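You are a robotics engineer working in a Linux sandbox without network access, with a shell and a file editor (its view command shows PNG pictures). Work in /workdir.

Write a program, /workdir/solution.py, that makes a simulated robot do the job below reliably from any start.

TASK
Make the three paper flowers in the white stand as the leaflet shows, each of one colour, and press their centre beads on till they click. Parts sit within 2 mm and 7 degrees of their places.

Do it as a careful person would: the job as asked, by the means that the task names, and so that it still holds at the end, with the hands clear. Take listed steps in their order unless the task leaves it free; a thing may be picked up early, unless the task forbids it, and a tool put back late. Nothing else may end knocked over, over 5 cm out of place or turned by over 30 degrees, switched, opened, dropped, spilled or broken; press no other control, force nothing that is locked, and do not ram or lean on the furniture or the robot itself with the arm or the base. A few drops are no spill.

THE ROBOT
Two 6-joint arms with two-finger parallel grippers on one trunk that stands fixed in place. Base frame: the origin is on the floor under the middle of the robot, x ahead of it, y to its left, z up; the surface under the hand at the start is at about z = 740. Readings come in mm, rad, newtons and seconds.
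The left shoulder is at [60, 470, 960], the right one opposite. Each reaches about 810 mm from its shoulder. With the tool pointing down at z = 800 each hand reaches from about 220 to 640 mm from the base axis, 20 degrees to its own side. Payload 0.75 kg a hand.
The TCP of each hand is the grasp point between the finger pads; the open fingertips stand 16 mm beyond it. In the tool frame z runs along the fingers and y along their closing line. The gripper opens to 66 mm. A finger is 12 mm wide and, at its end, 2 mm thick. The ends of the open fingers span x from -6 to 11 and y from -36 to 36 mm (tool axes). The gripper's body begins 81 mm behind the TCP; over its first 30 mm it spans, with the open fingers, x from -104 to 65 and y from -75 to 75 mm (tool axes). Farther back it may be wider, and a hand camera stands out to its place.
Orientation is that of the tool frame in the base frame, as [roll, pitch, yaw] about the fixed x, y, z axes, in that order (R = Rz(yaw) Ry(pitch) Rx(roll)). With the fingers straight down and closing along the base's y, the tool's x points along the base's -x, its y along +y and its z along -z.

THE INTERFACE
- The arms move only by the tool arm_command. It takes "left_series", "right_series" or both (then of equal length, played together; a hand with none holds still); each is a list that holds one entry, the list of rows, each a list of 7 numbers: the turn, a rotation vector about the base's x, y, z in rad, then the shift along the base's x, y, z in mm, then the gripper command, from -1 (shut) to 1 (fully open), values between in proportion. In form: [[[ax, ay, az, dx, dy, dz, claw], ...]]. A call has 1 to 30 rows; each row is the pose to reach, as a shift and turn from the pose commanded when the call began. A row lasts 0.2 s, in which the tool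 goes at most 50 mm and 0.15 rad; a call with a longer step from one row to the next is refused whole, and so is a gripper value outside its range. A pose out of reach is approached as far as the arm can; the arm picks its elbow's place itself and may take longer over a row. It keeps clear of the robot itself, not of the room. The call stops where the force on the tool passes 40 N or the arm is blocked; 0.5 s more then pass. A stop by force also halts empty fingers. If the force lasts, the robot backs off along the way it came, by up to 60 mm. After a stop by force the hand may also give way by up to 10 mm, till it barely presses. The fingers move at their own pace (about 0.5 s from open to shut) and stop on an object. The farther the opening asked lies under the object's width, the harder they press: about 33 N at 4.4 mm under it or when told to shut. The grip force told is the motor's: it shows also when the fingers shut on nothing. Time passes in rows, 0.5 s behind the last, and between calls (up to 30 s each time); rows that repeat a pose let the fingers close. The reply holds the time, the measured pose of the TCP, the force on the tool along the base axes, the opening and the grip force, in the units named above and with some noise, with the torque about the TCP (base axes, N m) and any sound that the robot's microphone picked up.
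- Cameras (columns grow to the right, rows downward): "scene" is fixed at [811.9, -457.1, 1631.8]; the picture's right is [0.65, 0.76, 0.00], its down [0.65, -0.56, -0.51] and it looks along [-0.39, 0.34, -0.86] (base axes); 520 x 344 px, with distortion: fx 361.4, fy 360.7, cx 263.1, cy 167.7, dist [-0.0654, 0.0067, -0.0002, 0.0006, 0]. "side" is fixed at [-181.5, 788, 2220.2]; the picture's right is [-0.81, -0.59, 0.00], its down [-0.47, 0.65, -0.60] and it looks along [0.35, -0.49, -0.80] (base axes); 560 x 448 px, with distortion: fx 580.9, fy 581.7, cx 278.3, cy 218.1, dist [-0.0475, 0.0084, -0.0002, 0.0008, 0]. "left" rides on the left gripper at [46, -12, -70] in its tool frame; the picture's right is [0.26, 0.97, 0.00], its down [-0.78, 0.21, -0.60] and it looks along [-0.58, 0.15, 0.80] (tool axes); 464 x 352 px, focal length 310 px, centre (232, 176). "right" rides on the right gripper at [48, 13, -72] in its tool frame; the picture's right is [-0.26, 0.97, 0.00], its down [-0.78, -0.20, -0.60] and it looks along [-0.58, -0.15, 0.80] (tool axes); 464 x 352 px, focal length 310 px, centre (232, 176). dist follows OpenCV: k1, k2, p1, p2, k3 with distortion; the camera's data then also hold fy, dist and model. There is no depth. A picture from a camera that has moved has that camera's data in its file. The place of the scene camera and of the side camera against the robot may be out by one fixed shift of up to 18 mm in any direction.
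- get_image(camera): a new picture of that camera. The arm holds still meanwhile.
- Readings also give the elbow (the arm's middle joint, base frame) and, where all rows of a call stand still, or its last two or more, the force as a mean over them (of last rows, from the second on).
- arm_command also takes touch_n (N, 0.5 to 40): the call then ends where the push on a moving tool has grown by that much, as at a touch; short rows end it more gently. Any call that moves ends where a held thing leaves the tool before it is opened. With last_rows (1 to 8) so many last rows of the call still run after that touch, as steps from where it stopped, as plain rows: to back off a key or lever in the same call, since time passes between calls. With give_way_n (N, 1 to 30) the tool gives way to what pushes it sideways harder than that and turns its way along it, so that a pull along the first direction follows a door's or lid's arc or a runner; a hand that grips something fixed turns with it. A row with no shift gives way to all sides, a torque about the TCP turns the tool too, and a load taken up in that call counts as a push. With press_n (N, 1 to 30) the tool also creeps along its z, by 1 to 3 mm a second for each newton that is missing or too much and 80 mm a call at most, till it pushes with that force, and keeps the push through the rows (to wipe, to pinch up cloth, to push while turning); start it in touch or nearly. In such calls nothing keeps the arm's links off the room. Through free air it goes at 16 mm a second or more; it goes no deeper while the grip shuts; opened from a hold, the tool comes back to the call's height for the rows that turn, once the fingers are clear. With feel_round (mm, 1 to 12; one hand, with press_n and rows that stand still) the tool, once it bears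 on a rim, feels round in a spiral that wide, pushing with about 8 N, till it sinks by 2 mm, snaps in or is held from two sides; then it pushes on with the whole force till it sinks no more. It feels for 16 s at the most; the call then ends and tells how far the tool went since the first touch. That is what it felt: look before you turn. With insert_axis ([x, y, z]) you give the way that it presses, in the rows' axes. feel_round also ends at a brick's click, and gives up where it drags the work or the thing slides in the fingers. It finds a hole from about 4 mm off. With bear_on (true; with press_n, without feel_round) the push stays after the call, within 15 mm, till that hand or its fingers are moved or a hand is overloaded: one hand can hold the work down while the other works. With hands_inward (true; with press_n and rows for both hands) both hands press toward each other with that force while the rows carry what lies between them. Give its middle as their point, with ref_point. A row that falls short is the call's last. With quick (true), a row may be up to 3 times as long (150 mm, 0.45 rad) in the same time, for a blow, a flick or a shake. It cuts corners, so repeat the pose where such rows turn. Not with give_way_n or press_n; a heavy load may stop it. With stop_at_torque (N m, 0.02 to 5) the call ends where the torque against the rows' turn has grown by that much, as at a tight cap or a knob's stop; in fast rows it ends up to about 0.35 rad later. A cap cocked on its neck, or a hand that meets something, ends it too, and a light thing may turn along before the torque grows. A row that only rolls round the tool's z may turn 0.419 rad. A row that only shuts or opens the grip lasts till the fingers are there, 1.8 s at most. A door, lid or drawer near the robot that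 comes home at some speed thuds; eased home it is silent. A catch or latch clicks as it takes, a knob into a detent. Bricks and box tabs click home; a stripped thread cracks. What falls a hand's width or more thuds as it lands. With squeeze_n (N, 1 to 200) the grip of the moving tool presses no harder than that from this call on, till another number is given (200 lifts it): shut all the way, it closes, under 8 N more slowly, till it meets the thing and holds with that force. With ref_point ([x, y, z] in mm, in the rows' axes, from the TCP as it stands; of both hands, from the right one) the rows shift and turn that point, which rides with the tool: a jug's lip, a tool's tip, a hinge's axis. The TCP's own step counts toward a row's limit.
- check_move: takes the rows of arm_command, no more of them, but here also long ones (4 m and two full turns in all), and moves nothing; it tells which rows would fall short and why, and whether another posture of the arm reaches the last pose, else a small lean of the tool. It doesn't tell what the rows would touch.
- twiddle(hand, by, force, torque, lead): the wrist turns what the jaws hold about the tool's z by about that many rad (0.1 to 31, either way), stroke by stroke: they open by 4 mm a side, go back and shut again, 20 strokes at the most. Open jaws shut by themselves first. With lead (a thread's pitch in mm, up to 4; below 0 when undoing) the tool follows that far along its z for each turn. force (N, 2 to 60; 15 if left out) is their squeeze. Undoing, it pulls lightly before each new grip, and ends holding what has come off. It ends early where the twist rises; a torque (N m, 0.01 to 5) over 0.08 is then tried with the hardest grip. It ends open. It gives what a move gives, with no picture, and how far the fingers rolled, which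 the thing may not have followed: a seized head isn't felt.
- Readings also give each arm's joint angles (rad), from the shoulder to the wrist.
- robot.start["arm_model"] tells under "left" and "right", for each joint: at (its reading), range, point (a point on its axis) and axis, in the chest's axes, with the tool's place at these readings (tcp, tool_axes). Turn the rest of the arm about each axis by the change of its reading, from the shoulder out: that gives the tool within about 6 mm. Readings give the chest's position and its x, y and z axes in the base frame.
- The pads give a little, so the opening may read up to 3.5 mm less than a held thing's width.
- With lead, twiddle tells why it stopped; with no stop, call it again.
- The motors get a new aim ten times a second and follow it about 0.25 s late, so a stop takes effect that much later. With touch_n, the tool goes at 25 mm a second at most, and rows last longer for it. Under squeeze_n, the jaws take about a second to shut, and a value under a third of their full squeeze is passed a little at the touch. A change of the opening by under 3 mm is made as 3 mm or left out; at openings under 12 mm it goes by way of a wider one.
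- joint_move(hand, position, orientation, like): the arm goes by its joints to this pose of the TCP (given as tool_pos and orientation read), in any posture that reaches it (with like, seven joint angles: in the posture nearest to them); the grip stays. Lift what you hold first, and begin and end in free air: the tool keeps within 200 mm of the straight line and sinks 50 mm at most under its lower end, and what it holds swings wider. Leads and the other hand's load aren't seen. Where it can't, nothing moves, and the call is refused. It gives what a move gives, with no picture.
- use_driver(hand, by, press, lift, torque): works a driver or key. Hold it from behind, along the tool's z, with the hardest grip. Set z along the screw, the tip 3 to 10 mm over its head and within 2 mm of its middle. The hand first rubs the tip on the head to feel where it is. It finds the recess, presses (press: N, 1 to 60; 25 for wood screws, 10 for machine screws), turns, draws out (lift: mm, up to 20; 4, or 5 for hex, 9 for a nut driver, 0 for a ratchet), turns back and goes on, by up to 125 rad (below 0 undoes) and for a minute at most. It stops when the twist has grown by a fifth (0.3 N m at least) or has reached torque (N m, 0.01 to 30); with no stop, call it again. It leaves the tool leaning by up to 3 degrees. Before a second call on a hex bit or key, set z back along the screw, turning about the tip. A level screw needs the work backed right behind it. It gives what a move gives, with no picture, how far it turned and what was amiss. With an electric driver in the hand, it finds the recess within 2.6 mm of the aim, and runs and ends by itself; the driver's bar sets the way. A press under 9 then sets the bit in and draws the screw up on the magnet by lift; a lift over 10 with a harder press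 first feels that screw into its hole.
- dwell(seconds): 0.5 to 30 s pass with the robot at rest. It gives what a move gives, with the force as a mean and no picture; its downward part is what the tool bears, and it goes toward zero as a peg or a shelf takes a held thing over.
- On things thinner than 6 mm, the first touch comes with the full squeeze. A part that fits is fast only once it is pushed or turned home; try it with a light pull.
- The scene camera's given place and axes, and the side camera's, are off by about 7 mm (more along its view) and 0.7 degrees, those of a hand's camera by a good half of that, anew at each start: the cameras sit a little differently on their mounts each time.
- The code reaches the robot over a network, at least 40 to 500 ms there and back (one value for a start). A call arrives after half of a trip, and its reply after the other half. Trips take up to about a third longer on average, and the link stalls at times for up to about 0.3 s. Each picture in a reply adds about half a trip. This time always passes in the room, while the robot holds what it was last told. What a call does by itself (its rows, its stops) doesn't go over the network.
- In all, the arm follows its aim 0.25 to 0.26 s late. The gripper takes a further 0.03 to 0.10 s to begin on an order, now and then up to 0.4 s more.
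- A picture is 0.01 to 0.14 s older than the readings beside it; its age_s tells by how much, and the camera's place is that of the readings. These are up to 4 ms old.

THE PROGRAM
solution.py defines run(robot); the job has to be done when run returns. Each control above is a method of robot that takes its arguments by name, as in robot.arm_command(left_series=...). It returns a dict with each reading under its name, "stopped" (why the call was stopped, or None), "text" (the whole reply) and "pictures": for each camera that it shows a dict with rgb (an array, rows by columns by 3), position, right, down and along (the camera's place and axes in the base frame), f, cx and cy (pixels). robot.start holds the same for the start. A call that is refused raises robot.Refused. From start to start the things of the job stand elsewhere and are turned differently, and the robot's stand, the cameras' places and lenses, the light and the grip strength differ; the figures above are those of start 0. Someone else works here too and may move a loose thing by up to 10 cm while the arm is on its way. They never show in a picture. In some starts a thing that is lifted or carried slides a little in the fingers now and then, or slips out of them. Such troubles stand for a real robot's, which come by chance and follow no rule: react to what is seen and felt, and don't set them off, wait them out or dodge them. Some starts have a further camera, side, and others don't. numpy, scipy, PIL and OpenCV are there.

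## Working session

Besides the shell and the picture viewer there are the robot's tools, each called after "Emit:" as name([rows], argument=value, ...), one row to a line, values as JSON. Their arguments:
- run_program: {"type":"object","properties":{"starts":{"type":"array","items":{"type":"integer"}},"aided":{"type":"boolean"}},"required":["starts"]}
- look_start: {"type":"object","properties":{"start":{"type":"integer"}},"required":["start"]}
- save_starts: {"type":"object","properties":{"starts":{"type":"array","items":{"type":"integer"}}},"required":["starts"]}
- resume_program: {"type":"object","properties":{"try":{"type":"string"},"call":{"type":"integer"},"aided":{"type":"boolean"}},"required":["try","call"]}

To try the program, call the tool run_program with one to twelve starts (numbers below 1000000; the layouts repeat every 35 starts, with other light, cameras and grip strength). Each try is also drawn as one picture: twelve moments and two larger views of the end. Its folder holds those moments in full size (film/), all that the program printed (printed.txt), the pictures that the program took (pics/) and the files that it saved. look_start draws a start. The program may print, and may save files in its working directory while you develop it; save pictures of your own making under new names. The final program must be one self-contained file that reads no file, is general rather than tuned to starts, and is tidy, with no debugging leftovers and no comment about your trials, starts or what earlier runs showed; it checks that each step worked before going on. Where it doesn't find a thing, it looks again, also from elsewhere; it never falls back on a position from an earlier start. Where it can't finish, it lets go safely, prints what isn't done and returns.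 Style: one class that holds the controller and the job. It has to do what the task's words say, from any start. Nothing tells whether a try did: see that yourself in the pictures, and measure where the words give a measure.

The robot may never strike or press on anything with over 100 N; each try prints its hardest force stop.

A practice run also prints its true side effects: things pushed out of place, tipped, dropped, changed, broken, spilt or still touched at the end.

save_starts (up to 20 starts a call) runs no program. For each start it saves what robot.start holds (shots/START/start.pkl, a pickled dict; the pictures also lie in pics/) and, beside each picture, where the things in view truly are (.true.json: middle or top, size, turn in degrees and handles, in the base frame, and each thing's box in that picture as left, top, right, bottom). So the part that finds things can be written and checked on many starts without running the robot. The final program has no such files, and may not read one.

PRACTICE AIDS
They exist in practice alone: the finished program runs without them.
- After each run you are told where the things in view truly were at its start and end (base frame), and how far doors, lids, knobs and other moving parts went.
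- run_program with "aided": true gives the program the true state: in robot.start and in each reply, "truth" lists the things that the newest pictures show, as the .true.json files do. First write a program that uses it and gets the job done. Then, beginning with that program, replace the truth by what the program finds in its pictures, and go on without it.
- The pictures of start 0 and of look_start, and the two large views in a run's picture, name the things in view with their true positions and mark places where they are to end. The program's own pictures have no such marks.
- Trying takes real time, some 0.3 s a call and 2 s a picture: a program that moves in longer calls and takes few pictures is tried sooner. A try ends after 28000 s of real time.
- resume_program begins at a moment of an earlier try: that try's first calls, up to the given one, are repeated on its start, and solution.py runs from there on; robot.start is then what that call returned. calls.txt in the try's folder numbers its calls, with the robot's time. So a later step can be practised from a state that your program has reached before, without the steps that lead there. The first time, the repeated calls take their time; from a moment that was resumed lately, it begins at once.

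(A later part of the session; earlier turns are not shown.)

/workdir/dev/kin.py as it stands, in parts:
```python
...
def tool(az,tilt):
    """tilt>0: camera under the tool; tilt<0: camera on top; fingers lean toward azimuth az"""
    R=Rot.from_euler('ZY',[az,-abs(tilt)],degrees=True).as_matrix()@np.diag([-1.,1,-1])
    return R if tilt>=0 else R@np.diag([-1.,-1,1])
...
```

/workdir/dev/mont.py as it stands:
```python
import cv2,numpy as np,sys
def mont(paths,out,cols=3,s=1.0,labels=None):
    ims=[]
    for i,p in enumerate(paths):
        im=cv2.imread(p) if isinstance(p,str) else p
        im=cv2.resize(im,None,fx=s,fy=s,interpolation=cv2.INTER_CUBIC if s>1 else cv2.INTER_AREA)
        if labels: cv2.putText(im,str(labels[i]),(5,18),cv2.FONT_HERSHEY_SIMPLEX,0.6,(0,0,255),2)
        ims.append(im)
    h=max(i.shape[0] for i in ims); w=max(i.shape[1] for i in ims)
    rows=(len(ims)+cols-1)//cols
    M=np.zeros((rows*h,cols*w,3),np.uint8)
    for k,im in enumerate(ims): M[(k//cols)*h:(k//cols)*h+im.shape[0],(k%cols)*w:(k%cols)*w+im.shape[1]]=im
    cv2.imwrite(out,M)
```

View /workdir/view/a.png

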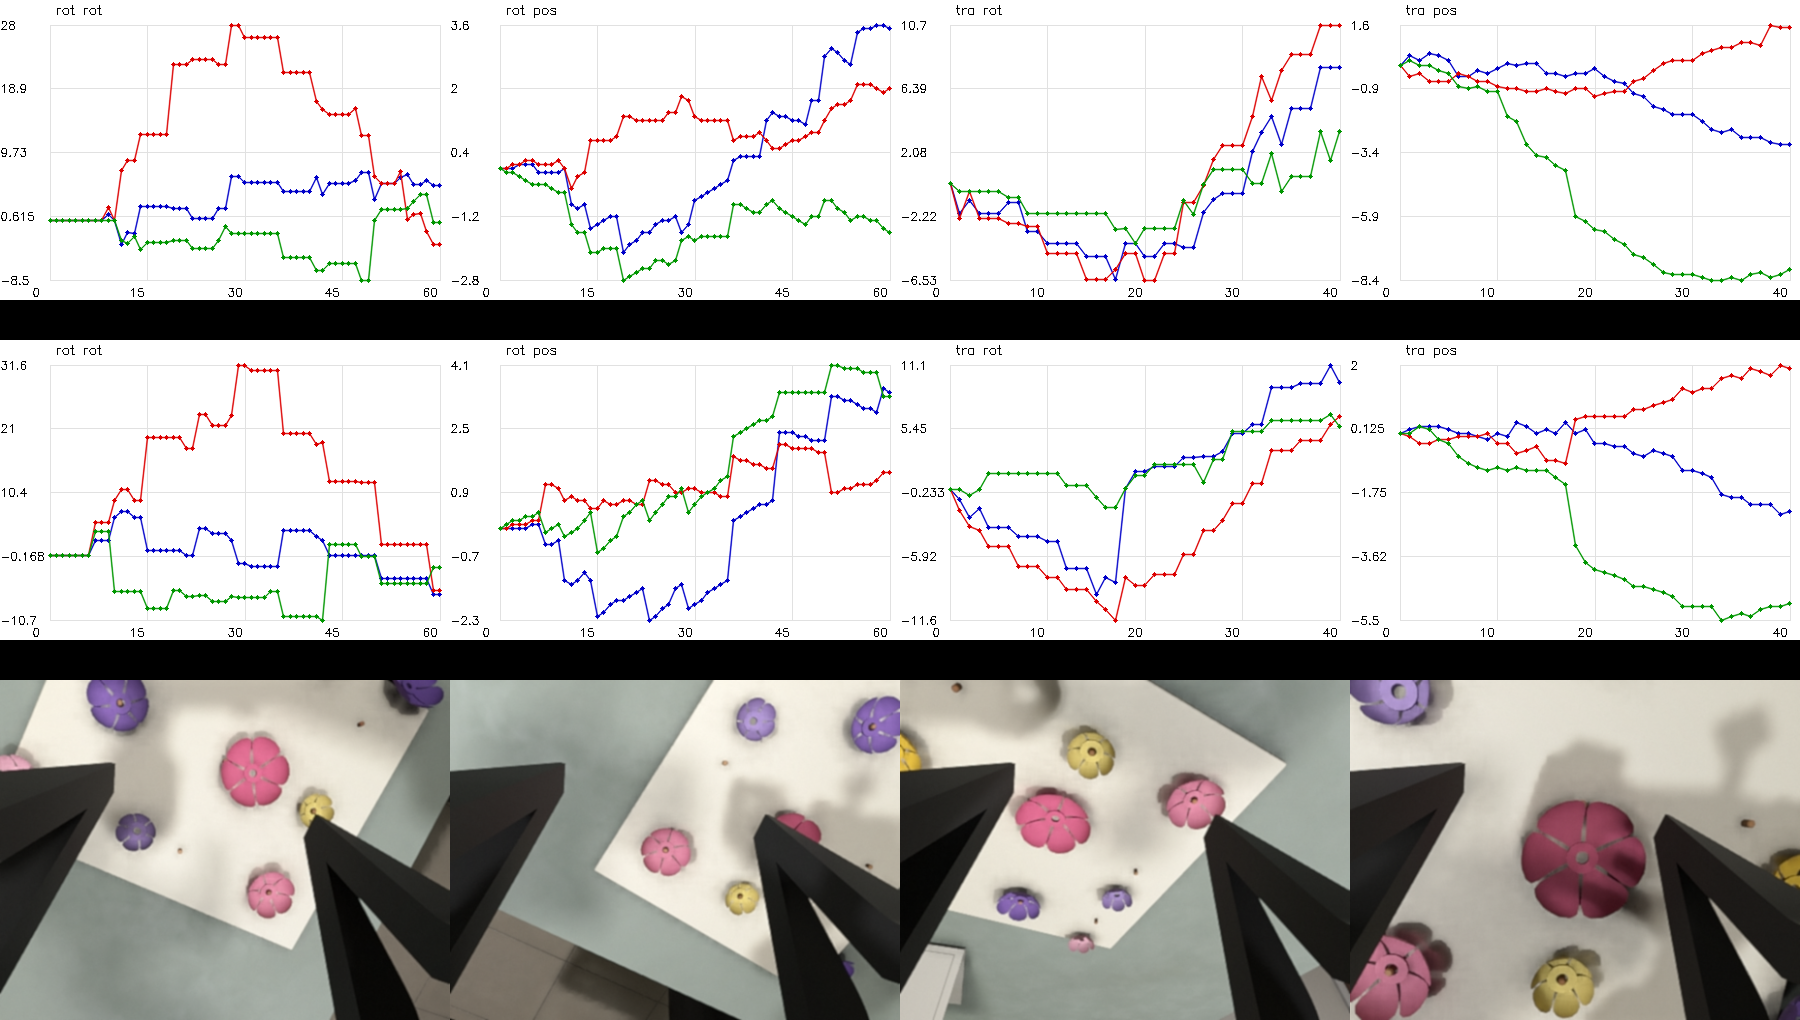

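```bash
cd /workdir; cat > /tmp/t.py <<'E'
import numpy as np,cv2,pickle,sys
sys.path.insert(0,'/workdir/dev')
from mont import mont
np.set_printoptions(precision=2,suppress=True,linewidth=200)
H=np.zeros((600,600)); C=np.zeros((600,600,3)); ims=[]; WB=[]
for s in range(35):
    d=pickle.load(open(f'/workdir/shots/{s}/start.pkl','rb'))
    for c in ('left','right'):
        rgb=d['pictures'][c]['rgb']; f=cv2.GaussianBlur(rgb.astype(np.float32),(0,0),0.8)
        mn=f.min(2); ok=f.max(2)<250
        m=ok&(mn>np.percentile(mn[ok],93)); w=np.median(f[m],0); WB.append([*w,(f.max(2)>=250).mean()*100])
        g=(f+3)/(w+3); a=np.log(g[...,0]/g[...,1]); b=np.log(g[...,2]/g[...,1])
        m=(g.max(2)>0.2)&(cv2.morphologyEx(f,cv2.MORPH_GRADIENT,np.ones((3,3))).max(2)<25)
        x=np.clip((a[m]*150+250).astype(int),0,599); y=np.clip((350-b[m]*150).astype(int),0,599)
        np.add.at(H,(y,x),1); np.add.at(C,(y,x),(g[m]/g[m].max(1,keepdims=True)))
        if s%3==0: ims.append(cv2.resize(rgb[:,:,::-1],None,fx=.65,fy=.65,interpolation=cv2.INTER_AREA))
WB=np.array(WB); print(WB.min(0),WB.max(0),np.log(WB[:,0]/WB[:,1]).std(),np.log(WB[:,2]/WB[:,1]).std(),np.log(WB[:,:3]/WB[:,1:2]).mean(0))
im=(C/np.maximum(H,1)[...,None]*np.clip(np.log1p(H)/4,0,1)[...,None]*255).astype(np.uint8)[:,:,::-1].copy()
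for t in np.arange(-2,2.1,.5):
    cv2.line(im,(int(250+150*t),0),(int(250+150*t),8),(255,255,255)); cv2.putText(im,str(t),(int(240+150*t),20),0,.4,(255,255,255))
    cv2.line(im,(0,int(350-150*t)),(8,int(350-150*t)),(255,255,255)); cv2.putText(im,str(t),(10,int(354-150*t)),0,.4,(255,255,255))
cv2.imwrite('/workdir/view/b.png',cv2.resize(im,None,fx=1.5,fy=1.5))
mont(ims,'/workdir/view/a.png',6)
E
python3 /tmp/t.py
```

```text
[176.89 174.01 159.01   0.  ] [246.32 244.97 231.44  23.54] 0.02760674564197453 0.03413302281766148 [ 0.02  0.   -0.08]
```

View /workdir/view/b.png

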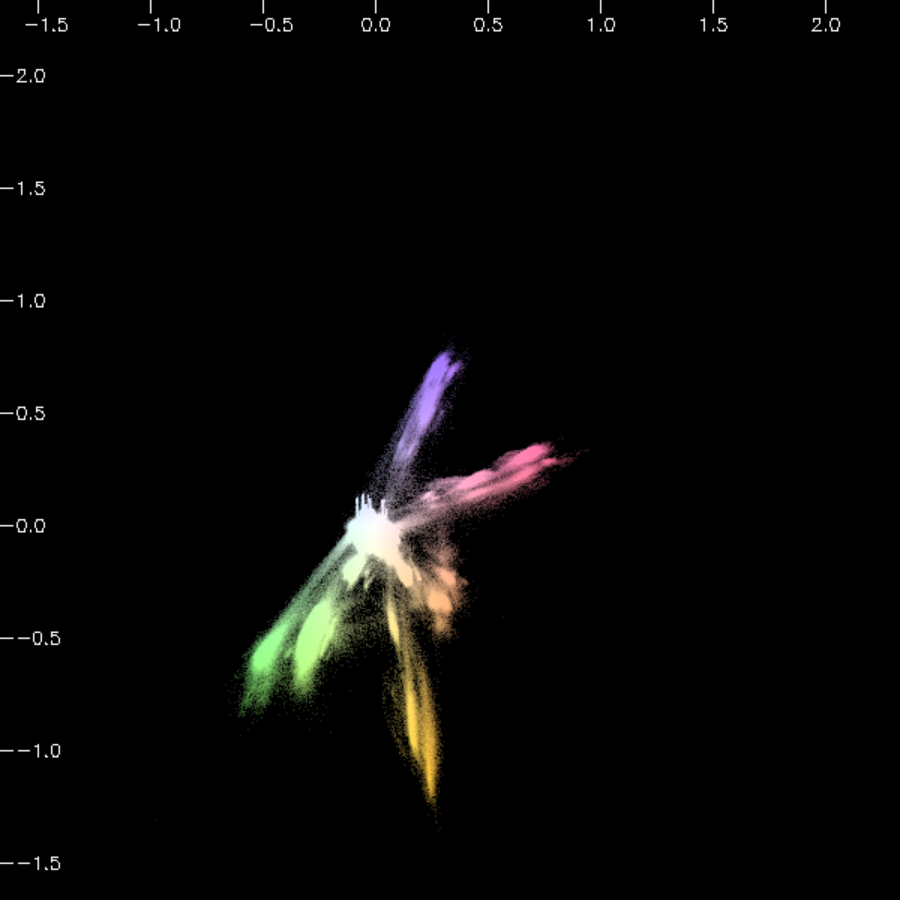

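View /workdir/view/a.png

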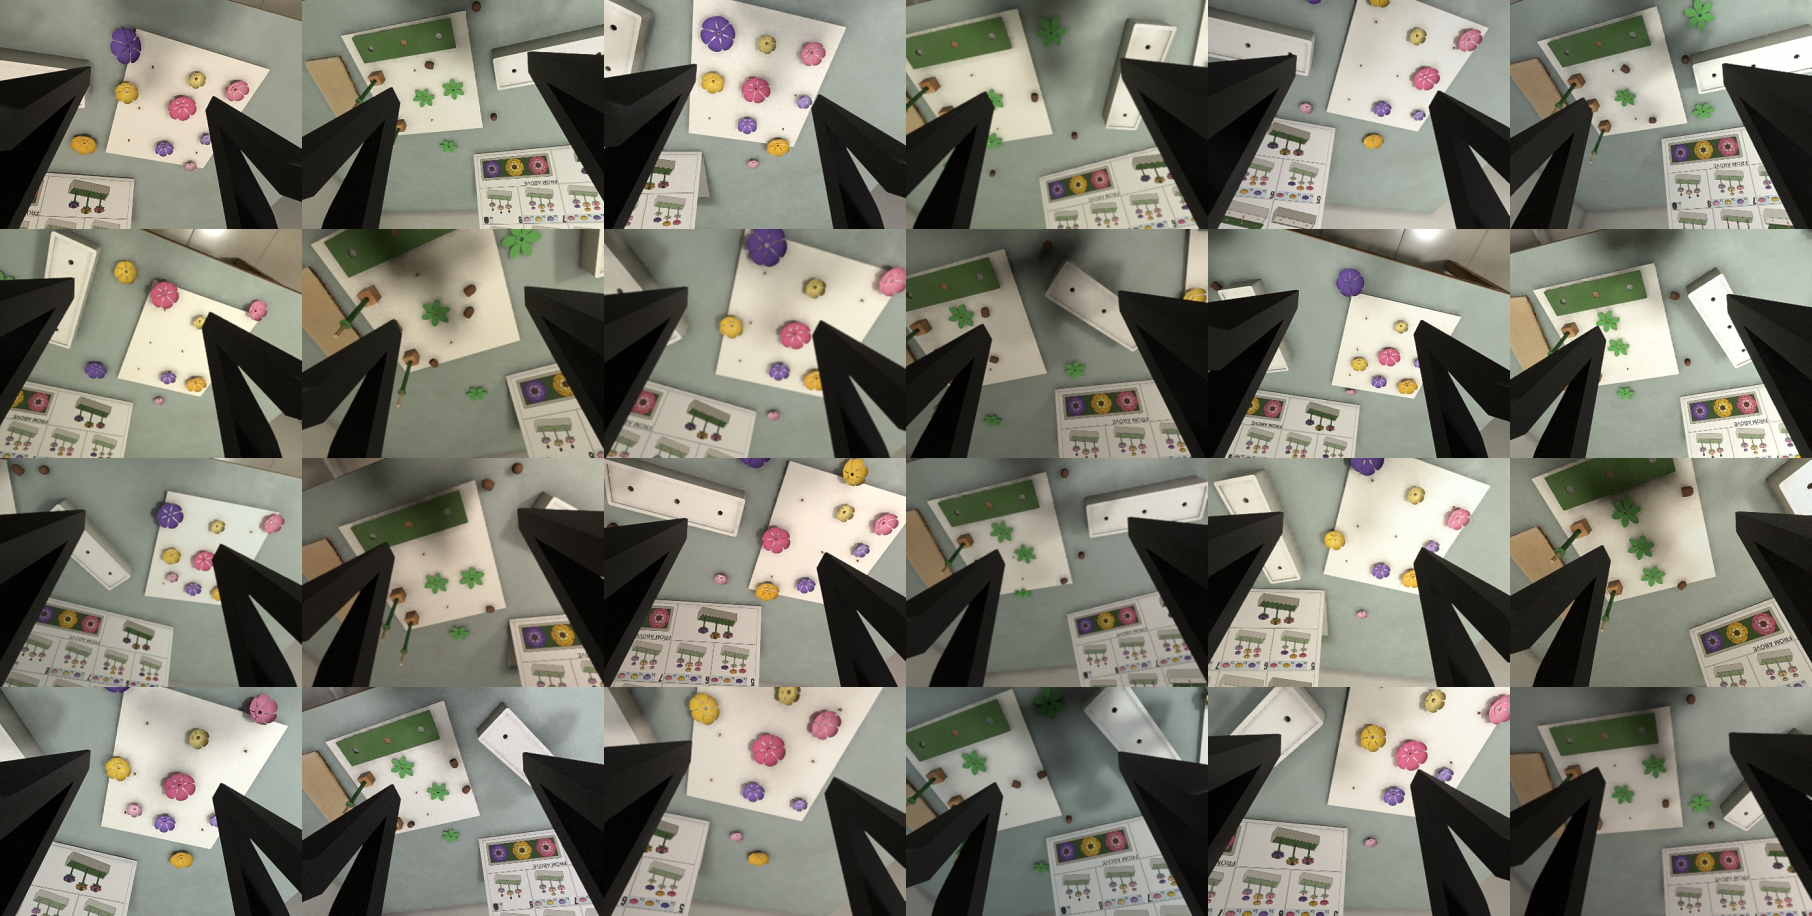

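```bash
cd /workdir
cat > dev/vis0.py <<'E'
HUE={'purple':66,'pink':24,'yellow':-78,'green':-130}
def soft(rgb,white,col):
    g=rgb.astype(np.float32)/white
    gs=cv2.GaussianBlur(g,(0,0),0.8)+0.015
    a=np.log(gs[...,0]/gs[...,1]); b=np.log(gs[...,2]/gs[...,1])
    u=np.radians(HUE[col]); s=a*np.cos(u)+b*np.sin(u); t=-a*np.sin(u)+b*np.cos(u)
    m=(s>(0.27 if col in('yellow','green') else 0.17))&(np.abs(t)<0.06+0.22*s)&(gs.max(2)>0.16)
    w={'purple':(0,-1,1),'pink':(1,-1,0),'yellow':(0,1,-1),'green':(-.5,1,-.5)}[col]
    lin=g@np.array(w,np.float32)
    core=cv2.erode(m.astype(np.uint8),np.ones((5,5),np.uint8)).astype(np.float32)+0.02*m
    ref=cv2.GaussianBlur(lin*core,(0,0),2.5)/(cv2.GaussianBlur(core,(0,0),2.5)+1e-9)
    near=cv2.dilate(m.astype(np.uint8),np.ones((5,5),np.uint8))>0
    cov=np.where(near,np.clip(lin/np.maximum(ref,0.03),0,1),0).astype(np.float32)
    cov=np.clip((cov-0.1)/0.8,0,1)
    dark=cv2.morphologyEx(((gs.max(2)<0.25)&~m).astype(np.uint8),cv2.MORPH_OPEN,np.ones((7,7),np.uint8))
    known=cv2.dilate(dark,np.ones((5,5),np.uint8))==0
    return m,cov,known
def petal_model(prof,hubz):
    """prof: rows (r,half angle deg,z) from the hub to the tip"""
    prof=np.asarray(prof,float); polys=[]
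    for k in range(6):
        th=np.radians(prof[:,1]); r=prof[:,0]; z=prof[:,2]
        def P(f): return np.stack([r*np.cos(f*th+k*np.pi/3),r*np.sin(f*th+k*np.pi/3),z],1)
        rows=[P(f) for f in (-1,-.5,0,.5,1)]
        polys.append(np.stack(rows,1))
    return np.array(polys),hubz
CIRC=np.stack([np.cos(np.arange(24)*np.pi/12),np.sin(np.arange(24)*np.pi/12),np.zeros(24)],1)
def render(model,R,t,K,box,ss=3,sigma=1.0):
    G,hz=model; x0,y0,x1,y1=box
    def pr(P):
        C=P@R.T+t; uv=C[...,:2]/C[...,2:]*K[0]+K[1:]
        return np.round((((uv-(x0,y0))+0.5)*ss-0.5)*16).astype(np.int32)
    im=np.zeros(((y1-y0)*ss,(x1-x0)*ss),np.uint8); U=pr(G)
    for g in U:
        for i in range(len(g)-1): cv2.fillPoly(im,[np.concatenate([g[i],g[i+1][::-1]])],255,8,4)
        cv2.fillPoly(im,[np.concatenate([g[:,0],g[::-1,-1]])],255,8,4)
    cv2.fillConvexPoly(im,cv2.convexHull(pr(np.concatenate([CIRC*7,CIRC*7+[0,0,hz]]))),255,8,4)
    a=np.zeros_like(im); b=np.zeros_like(im)
    cv2.fillConvexPoly(a,pr(CIRC*2.95),255,8,4); cv2.fillConvexPoly(b,pr(CIRC*2.95+[0,0,hz]),255,8,4)
    im[(a&b)>0]=0
    return cv2.GaussianBlur(cv2.resize(im,(x1-x0,y1-y0),interpolation=cv2.INTER_AREA).astype(np.float32)/255,(0,0),sigma)
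def cup_prof(R,H,p):
    # p: z0, power, slit0, slit1, corner t, tip power, bulge
    t=np.array([0,.15,.3,.45,.6,.7,.78,.85,.9,.95,.98,1.])
    r=6.5+(R-6.5)*(t+p[6]*t*(1-t)); z=p[0]+(H-p[0])*t**p[1]
    slit=p[2]+(p[3]-p[2])*np.clip(t/p[4],0,1)
    th=(30-np.degrees(slit/2/r))*np.sqrt(np.clip(1-np.clip((t-p[4])/(1-p[4]),0,1)**p[5],0,1))
    return np.stack([r,th,z],1)
def collar_prof(p):
    t=np.array([0,.1,.2,.35,.5,.65,.78,.87,.94,.98,1.]); r=6.5+20.5*t
    w=p[2]*np.clip(np.sin(np.pi*(p[3]+(1-p[3])*t)),0,1)**p[4]
    return np.stack([np.hypot(r,w),np.degrees(np.arctan2(w,r)),p[0]+(p[1]-p[0])*t**p[5]],1)
def fit(model,R,t,K,cov,known,rad,sig=(3,1.5,1.0),it=6,dof=6):
    c=t[:2]/t[2]*K[0]+K[1:]; r=rad/t[2]*K[0]*1.35+8
    box=[int(max(0,c[0]-r)),int(max(0,c[1]-r)),int(min(464,c[0]+r)),int(min(352,c[1]+r))]
    if box[2]-box[0]<12 or box[3]-box[1]<12: return R,t,9,0
    sl=np.s_[box[1]:box[3],box[0]:box[2]]; w=known[sl].astype(np.float32)
    for s in sig:
        e=np.sqrt(max(s*s-1,0.01)); obs=cv2.GaussianBlur(cov[sl]*w,(0,0),e)/(cv2.GaussianBlur(w,(0,0),e)+1e-6)
        for i in range(it):
            f0=render(model,R,t,K,box,sigma=s); J=[]
            st=[t[2]/K[0]*.7]*2+[t[2]*t[2]/K[0]/rad*.7]+[.7*t[2]/K[0]/rad*2]*3
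            def ap(d): return Rot.from_rotvec(d[3:]).as_matrix()@R,t+[d[0],d[1],0]+d[2]*t/t[2]
            for k in range(dof):
                d=np.zeros(6); d[k]=st[k]; J.append(((render(model,*ap(d),K,box,sigma=s)-render(model,*ap(-d),K,box,sigma=s))*w).ravel()/2)
            J=np.array(J).T; res=((obs-f0)*w).ravel(); ww=1/(1+(res/0.35)**2)
            d=np.zeros(6); d[:dof]=np.linalg.solve(J.T@(J*ww[:,None])+0.01*np.eye(dof),J.T@(res*ww))
            R,t=ap(d*st)
            if np.abs(d).max()<0.15: break
    f0=render(model,R,t,K,box,sigma=s)
    return R,t,np.abs((obs-f0)*w).sum()/max((f0*w).sum(),1),box
E
cat > dev/shape.py <<'E'
exec(open('/workdir/dev/kin.py').read()); exec(open('/workdir/dev/vis0.py').read())
import sys; sys.path.insert(0,'/workdir/dev')
from mont import mont
from scipy.optimize import least_squares
L=pickle.load(open('/workdir/runs/007_start0/log.pkl','rb'))
D={t:r['pictures'][c] for t,c,r in L}
K=np.array([310.3,231.5,175.5])
def seed(tag,x,y):  # montage coords (flipped, x1.35)
    return np.array([463-x/1.35,351-y/1.35])
S={'large':(28,13,'pink',[('large',335,235,125,89),('large side',318,254,140,89),('small',305,55,130,89)]),
   'mid':(21.5,13,'pink',[('mid',324,243,115,-77),('mid side',287,280,125,-77),('large',122,460,125,-77)]),
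   'small':(15.5,12,'yellow',[('small',330,227,115,-49),('large side',351,393,90,-49),('large',360,427,115,-49)]),
   'collar':(27,8,'green',[('collar',279,247,125,-90),('collar side',331,248,135,176),('stem',197,342,200,-90)])}
ims=[]
for name,(Rr,H,col,views) in S.items():
    p=np.array([2,1.8,1.7,0.8,0.65,2.5,0.2,3.]) if name!='collar' else np.array([6,7.5,6.5,.15,.7,1,0,8.])
    mk=lambda p: petal_model(cup_prof(Rr,H,p) if name!='collar' else collar_prof(p),p[7])
    obs=[]
    for tag,x,y,d,yaw in views:
        P=D[tag]; white=np.array([205,196,180.]) if name!='collar' else np.array([205,203,185.])
        m,cov,known=soft(P['rgb'],white.astype(np.float32),col)
        uv=seed(tag,x,y); n,lab=cv2.connectedComponents(cv2.dilate(m.astype(np.uint8),np.ones((7,7),np.uint8)))
        ids=np.bincount(lab[int(uv[1])-8:int(uv[1])+8,int(uv[0])-15:int(uv[0])+15].ravel(),minlength=n); ids[0]=0
        known&=(lab==0)|(lab==ids.argmax())
        C=np.stack([P['right'],P['down'],P['along']],1); R=C.T@Rot.from_euler('z',yaw,degrees=True).as_matrix(); t=np.append((uv-K[1:])/K[0],1)*d
        R,t,e,box=fit(mk(p),R,t,K,cov,known,Rr,sig=(6,3),dof=3); R,t,e,box=fit(mk(p),R,t,K,cov,known,Rr)
        obs.append([R,t,cov,known,box,P,C])
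    def res(x):
        M=mk(x[:8]); out=[]
        for i,(R,t,cov,known,box,P,C) in enumerate(obs):
            d=x[8+6*i:14+6*i]; sl=np.s_[box[1]:box[3],box[0]:box[2]]
            out.append(((render(M,Rot.from_rotvec(d[3:]).as_matrix()@R,t+d[:3],K,box,ss=5,sigma=0.9)-cv2.GaussianBlur(cov[sl],(0,0),.6))*known[sl]).ravel())
        return np.concatenate(out)
    x=np.concatenate([p,np.zeros(6*len(obs))]); st=np.concatenate([[.3,.1,.2,.2,.03,.3,.05,.3] if name!='collar' else [.3,.3,.2,.02,.05,.2,.1,.3],np.tile([.15,.15,.6,.01,.01,.01],len(obs))])
    for it in range(14):
        r=res(x); J=np.array([(res(x+st*e)-res(x-st*e))/2 for e in np.eye(len(x))]).T; w=1/(1+(r/.3)**2)
        x=x-st*np.linalg.solve(J.T@(J*w[:,None])+0.05*np.eye(len(x)),J.T@(r*w))
    print(name,x[:8].round(2).tolist(),np.abs(res(x)).sum())
    for i,(R,t,cov,known,box,P,C) in enumerate(obs):
        d=x[8+6*i:14+6*i]; R=Rot.from_rotvec(d[3:]).as_matrix()@R; t=t+d[:3]; sl=np.s_[box[1]:box[3],box[0]:box[2]]
        print('  ',P['position']+C@t,Rot.from_matrix(C@R).as_euler('ZYX',degrees=True))
        f=render(mk(x[:8]),R,t,K,box,sigma=.7); im=(np.stack([known[sl]*0+(~known[sl])*.5,f,cov[sl]],2)*255).astype(np.uint8)
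        ims.append(cv2.resize(im,None,fx=300/max(im.shape),fy=300/max(im.shape)))
mont(ims,'/workdir/view/a.png',6)
E
time python3 dev/shape.py
```

```text
large [2.08, 2.04, 1.99, 0.5, 0.48, 4.07, 0.6, 4.95] 766.6981
   [475.45 249.76 732.76] [90.72  1.24 -1.2 ]
   [482.76 247.91 747.05] [91.38  2.01 -1.61]
   [475.52 251.62 733.84] [91.08  1.16 -1.86]
mid [1.77, 2.01, 1.11, 0.28, 0.51, 3.47, 0.55, 5.22] 1051.9907
   [418.09 338.89 732.89] [-75.08  -1.07   1.15]
   [426.3  346.7  746.27] [-73.62  -0.29   1.93]
   [415.3  340.32 725.41] [-76.3   10.16   1.  ]
small [2.45, 2.34, 1.01, 0.26, 0.58, 3.51, 0.47, 5.71] 2152.6128
   [411.68 257.07 734.86] [-47.02  -0.23   0.05]
   [417.91 254.2  747.3 ] [-46.35  -1.01   0.08]
   [412.65 255.3  730.56] [-47.17  -1.74  -0.07]
collar [6.0, 7.81, 6.62, 0.07, 0.47, 1.97, 0.0, 7.81] 887.1646
   [ 513.28 -290.06  745.81] [-94.78   3.73   1.4 ]
   [ 504.47 -233.41  752.03] [168.39  -0.68  -4.16]
   [ 505.63 -311.46  749.23] [-96.43   4.27  -2.92]
real	0m27.242s
user	0m31.029s
sys	0m0.250s
```

View /workdir/view/a.png

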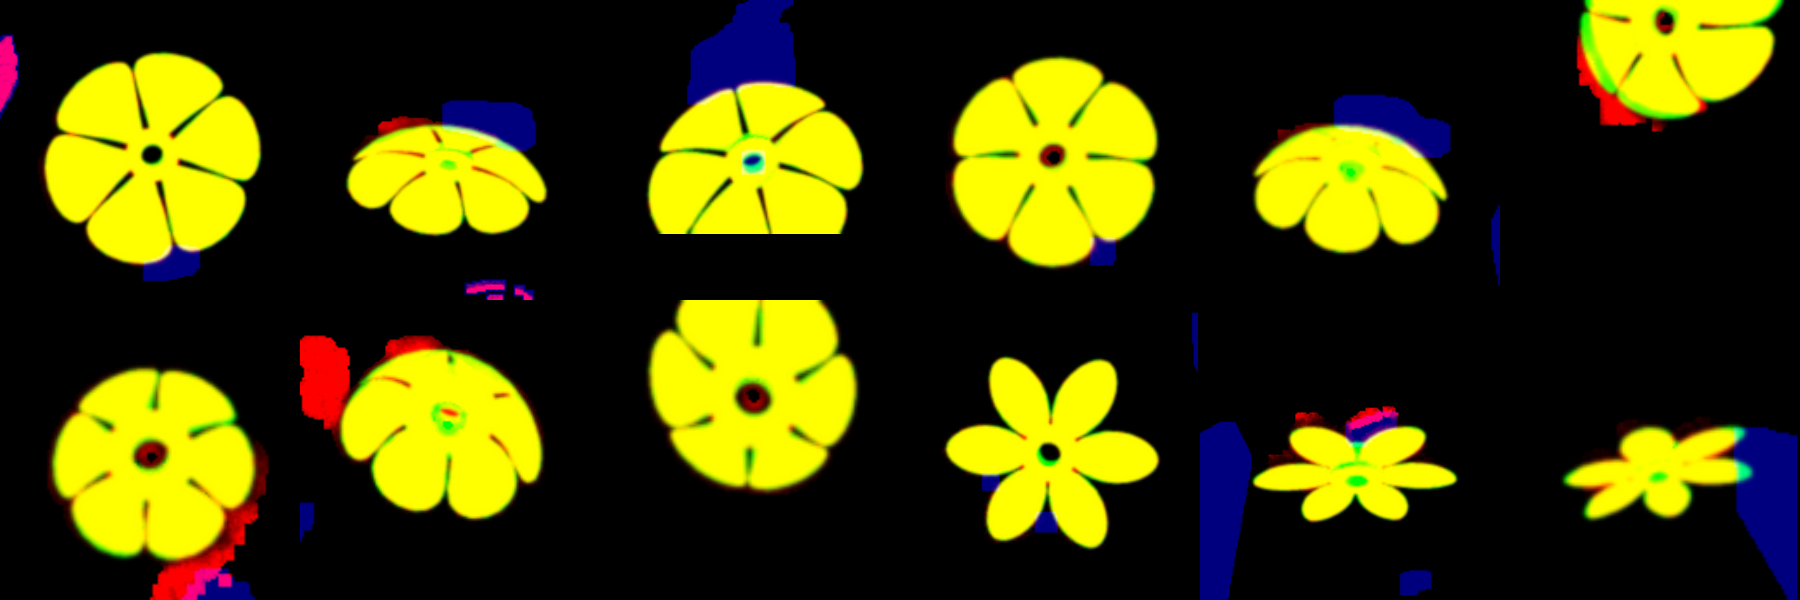

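```bash
cd /workdir; ls; ls dev runs; cat dev/kin.py dev/base2.py
```

```text
dev
pics
runs
shots
solution.py
start0
view
dev:
base.py
base2.py
e1.py
e2.py
e3.py
e4.py
kin.py
mont.py
plot.py
rect.py
shape.py
sum.py
up.py
vis0.py

runs:
002_start1
004_start0
005_start0
006_start0
007_start0
008_start0
008_start3
009_start0
010_start0
010_start35
010_start70
import numpy as np, cv2, pickle, time
from scipy.spatial.transform import Rotation as Rot
np.set_printoptions(precision=2,suppress=True,linewidth=200)
SH={'left':np.array([60,470,960.]),'right':np.array([60,-470,960.])}
L1,L2,L3=305.94,300.,199.75
KINK=np.arctan2(60,300)
PERM=np.array([[0,0,1.],[0,1,0],[-1,0,0]])
def ik(h,p,R,flip=False):
    W=p-L3*R[:,2]-SH[h]; D=np.linalg.norm(W); az=np.arctan2(W[1],W[0]); r=np.hypot(W[0],W[1])
    Dc=min(D,L1+L2-1e-6)
    bend=np.arccos((Dc**2-L1**2-L2**2)/(2*L1*L2))
    up=np.arctan2(W[2],r)+np.arctan2(L2*np.sin(bend),L1+L2*np.cos(bend))
    F=Rot.from_euler('ZY',[az,bend-up]).as_matrix()
    a=Rot.from_matrix(F.T@R@PERM.T).as_euler('XYX')
    if flip: a=np.array([a[0]-np.pi*np.sign(a[0]),-a[1],a[2]-np.pi*np.sign(a[2])])
    return np.array([az,-up,bend,*a])
def fk(h,q):
    A=Rot.from_euler('ZY',q[:2]).as_matrix(); F=Rot.from_euler('ZY',[q[0],q[1]+q[2]]).as_matrix()
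    R=F@Rot.from_euler('XYX',q[3:]).as_matrix()@PERM
    return SH[h]+L1*A[:,0]+L2*F[:,0]+L3*R[:,2],R
def from_reading(h,j):
    s=-1 if h=='left' else 1
    return np.array([s*j[0],j[1]-np.pi/2+KINK,j[3]-KINK,s*j[4],j[5],s*j[6]])
def to_reading(h,q):
    s=-1 if h=='left' else 1
    return [float(x) for x in (s*q[0],q[1]+np.pi/2-KINK,0,q[2]+KINK,s*q[3],q[4],s*q[5])]
def pose(r,h): return np.array(r[h+'_tool_pos'],float),Rot.from_euler('xyz',r[h+'_orientation']).as_matrix()
def tool(az,tilt):
    """tilt>0: camera under the tool; tilt<0: camera on top; fingers lean toward azimuth az"""
    R=Rot.from_euler('ZY',[az,-abs(tilt)],degrees=True).as_matrix()@np.diag([-1.,1,-1])
    return R if tilt>=0 else R@np.diag([-1.,-1,1])
CAM={'left':(np.array([46,-12,-70.]),np.array([[0.26,0.97,0],[-0.78,0.21,-0.6],[-0.58,0.15,0.8]]).T),
     'right':(np.array([48,13,-72.]),np.array([[-0.26,0.97,0],[-0.78,-0.2,-0.6],[-0.58,-0.15,0.8]]).T)}
class B:
    def __init__(s,robot):
        s.r=robot; s.last=robot.start; s.grip={'left':1.,'right':1.}; s.log=[]
        s.aim={h:pose(s.last,h) for h in SH}; s.qa={h:ik(h,*s.aim[h]) for h in SH}
    def note(s,tag,h,r):
        s.log.append((tag,h,s.qa[h].copy(),{k:v for k,v in r.items() if k!='text'}))
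        for l in r['text'].split('\n'):
            if not l.startswith(('left_','right_','chest','clock','taken')) and 'allow a turn' not in l: print(tag,l)
    def play(s,h,qs,tag='',grips=None,**k):
        for i in range(0,len(qs),30):
            p0,R0=s.aim[h]; rows=[]
            for j,q in enumerate(qs[i:i+30]):
                p,R=fk(h,q); rows.append([*map(float,Rot.from_matrix(R@R0.T).as_rotvec()),*map(float,p-p0),float(s.grip[h] if grips is None else grips[i+j])])
            s.last=s.r.arm_command(**{h+'_series':[rows]},**k); s.aim[h]=(p,R); s.qa[h]=np.array(q)
            if s.last['stopped']: print('STOP',s.last['stopped'])
            s.note(tag,h,s.last)
    def goq(s,h,q,tag='',hold=2,step=30,**k):
        q0=s.qa[h]; n=1
        while True:
            P=[fk(h,q0+(q-q0)*i/n) for i in range(n+1)]
            if all(np.linalg.norm(a[0]-b[0])<step and Rot.from_matrix(a[1]@b[1].T).magnitude()<0.14 for a,b in zip(P,P[1:])) and np.abs(q-q0).max()/n<0.16: break
            n+=1
        s.play(h,[q0+(q-q0)*i/n for i in range(1,n+1)]+[q]*hold,tag,**k)
    def go(s,h,p,R,tag='',**k):
        q=ik(h,np.array(p,float),R)
        if abs(q[3])>1.9: q=ik(h,np.array(p,float),R,True)
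        s.goq(h,q,tag,**k)
    def pic(s,c,tag=''):
        r=dict(s.r.get_image(camera=c)); r.update({k:v for k,v in s.last.items() if k not in('pictures','truth','text')}); s.note('pic '+tag,c,r); return r
    def dwell(s,h,t,tag='dwell'):
        s.last=s.r.dwell(seconds=t); s.note(tag,h,s.last)
    def save(s): pickle.dump(s.log,open('log.pkl','wb'))
def _sync(s,h,p,R):
    p=np.array(p,float); q=ik(h,p,R)
    s.last=s.r.joint_move(hand=h,position=list(p),orientation=list(Rot.from_matrix(R).as_euler('xyz')),like=to_reading(h,q))
    s.aim[h]=(p,R); s.qa[h]=q; s.note('jm',h,s.last)
B.sync=_sync
```

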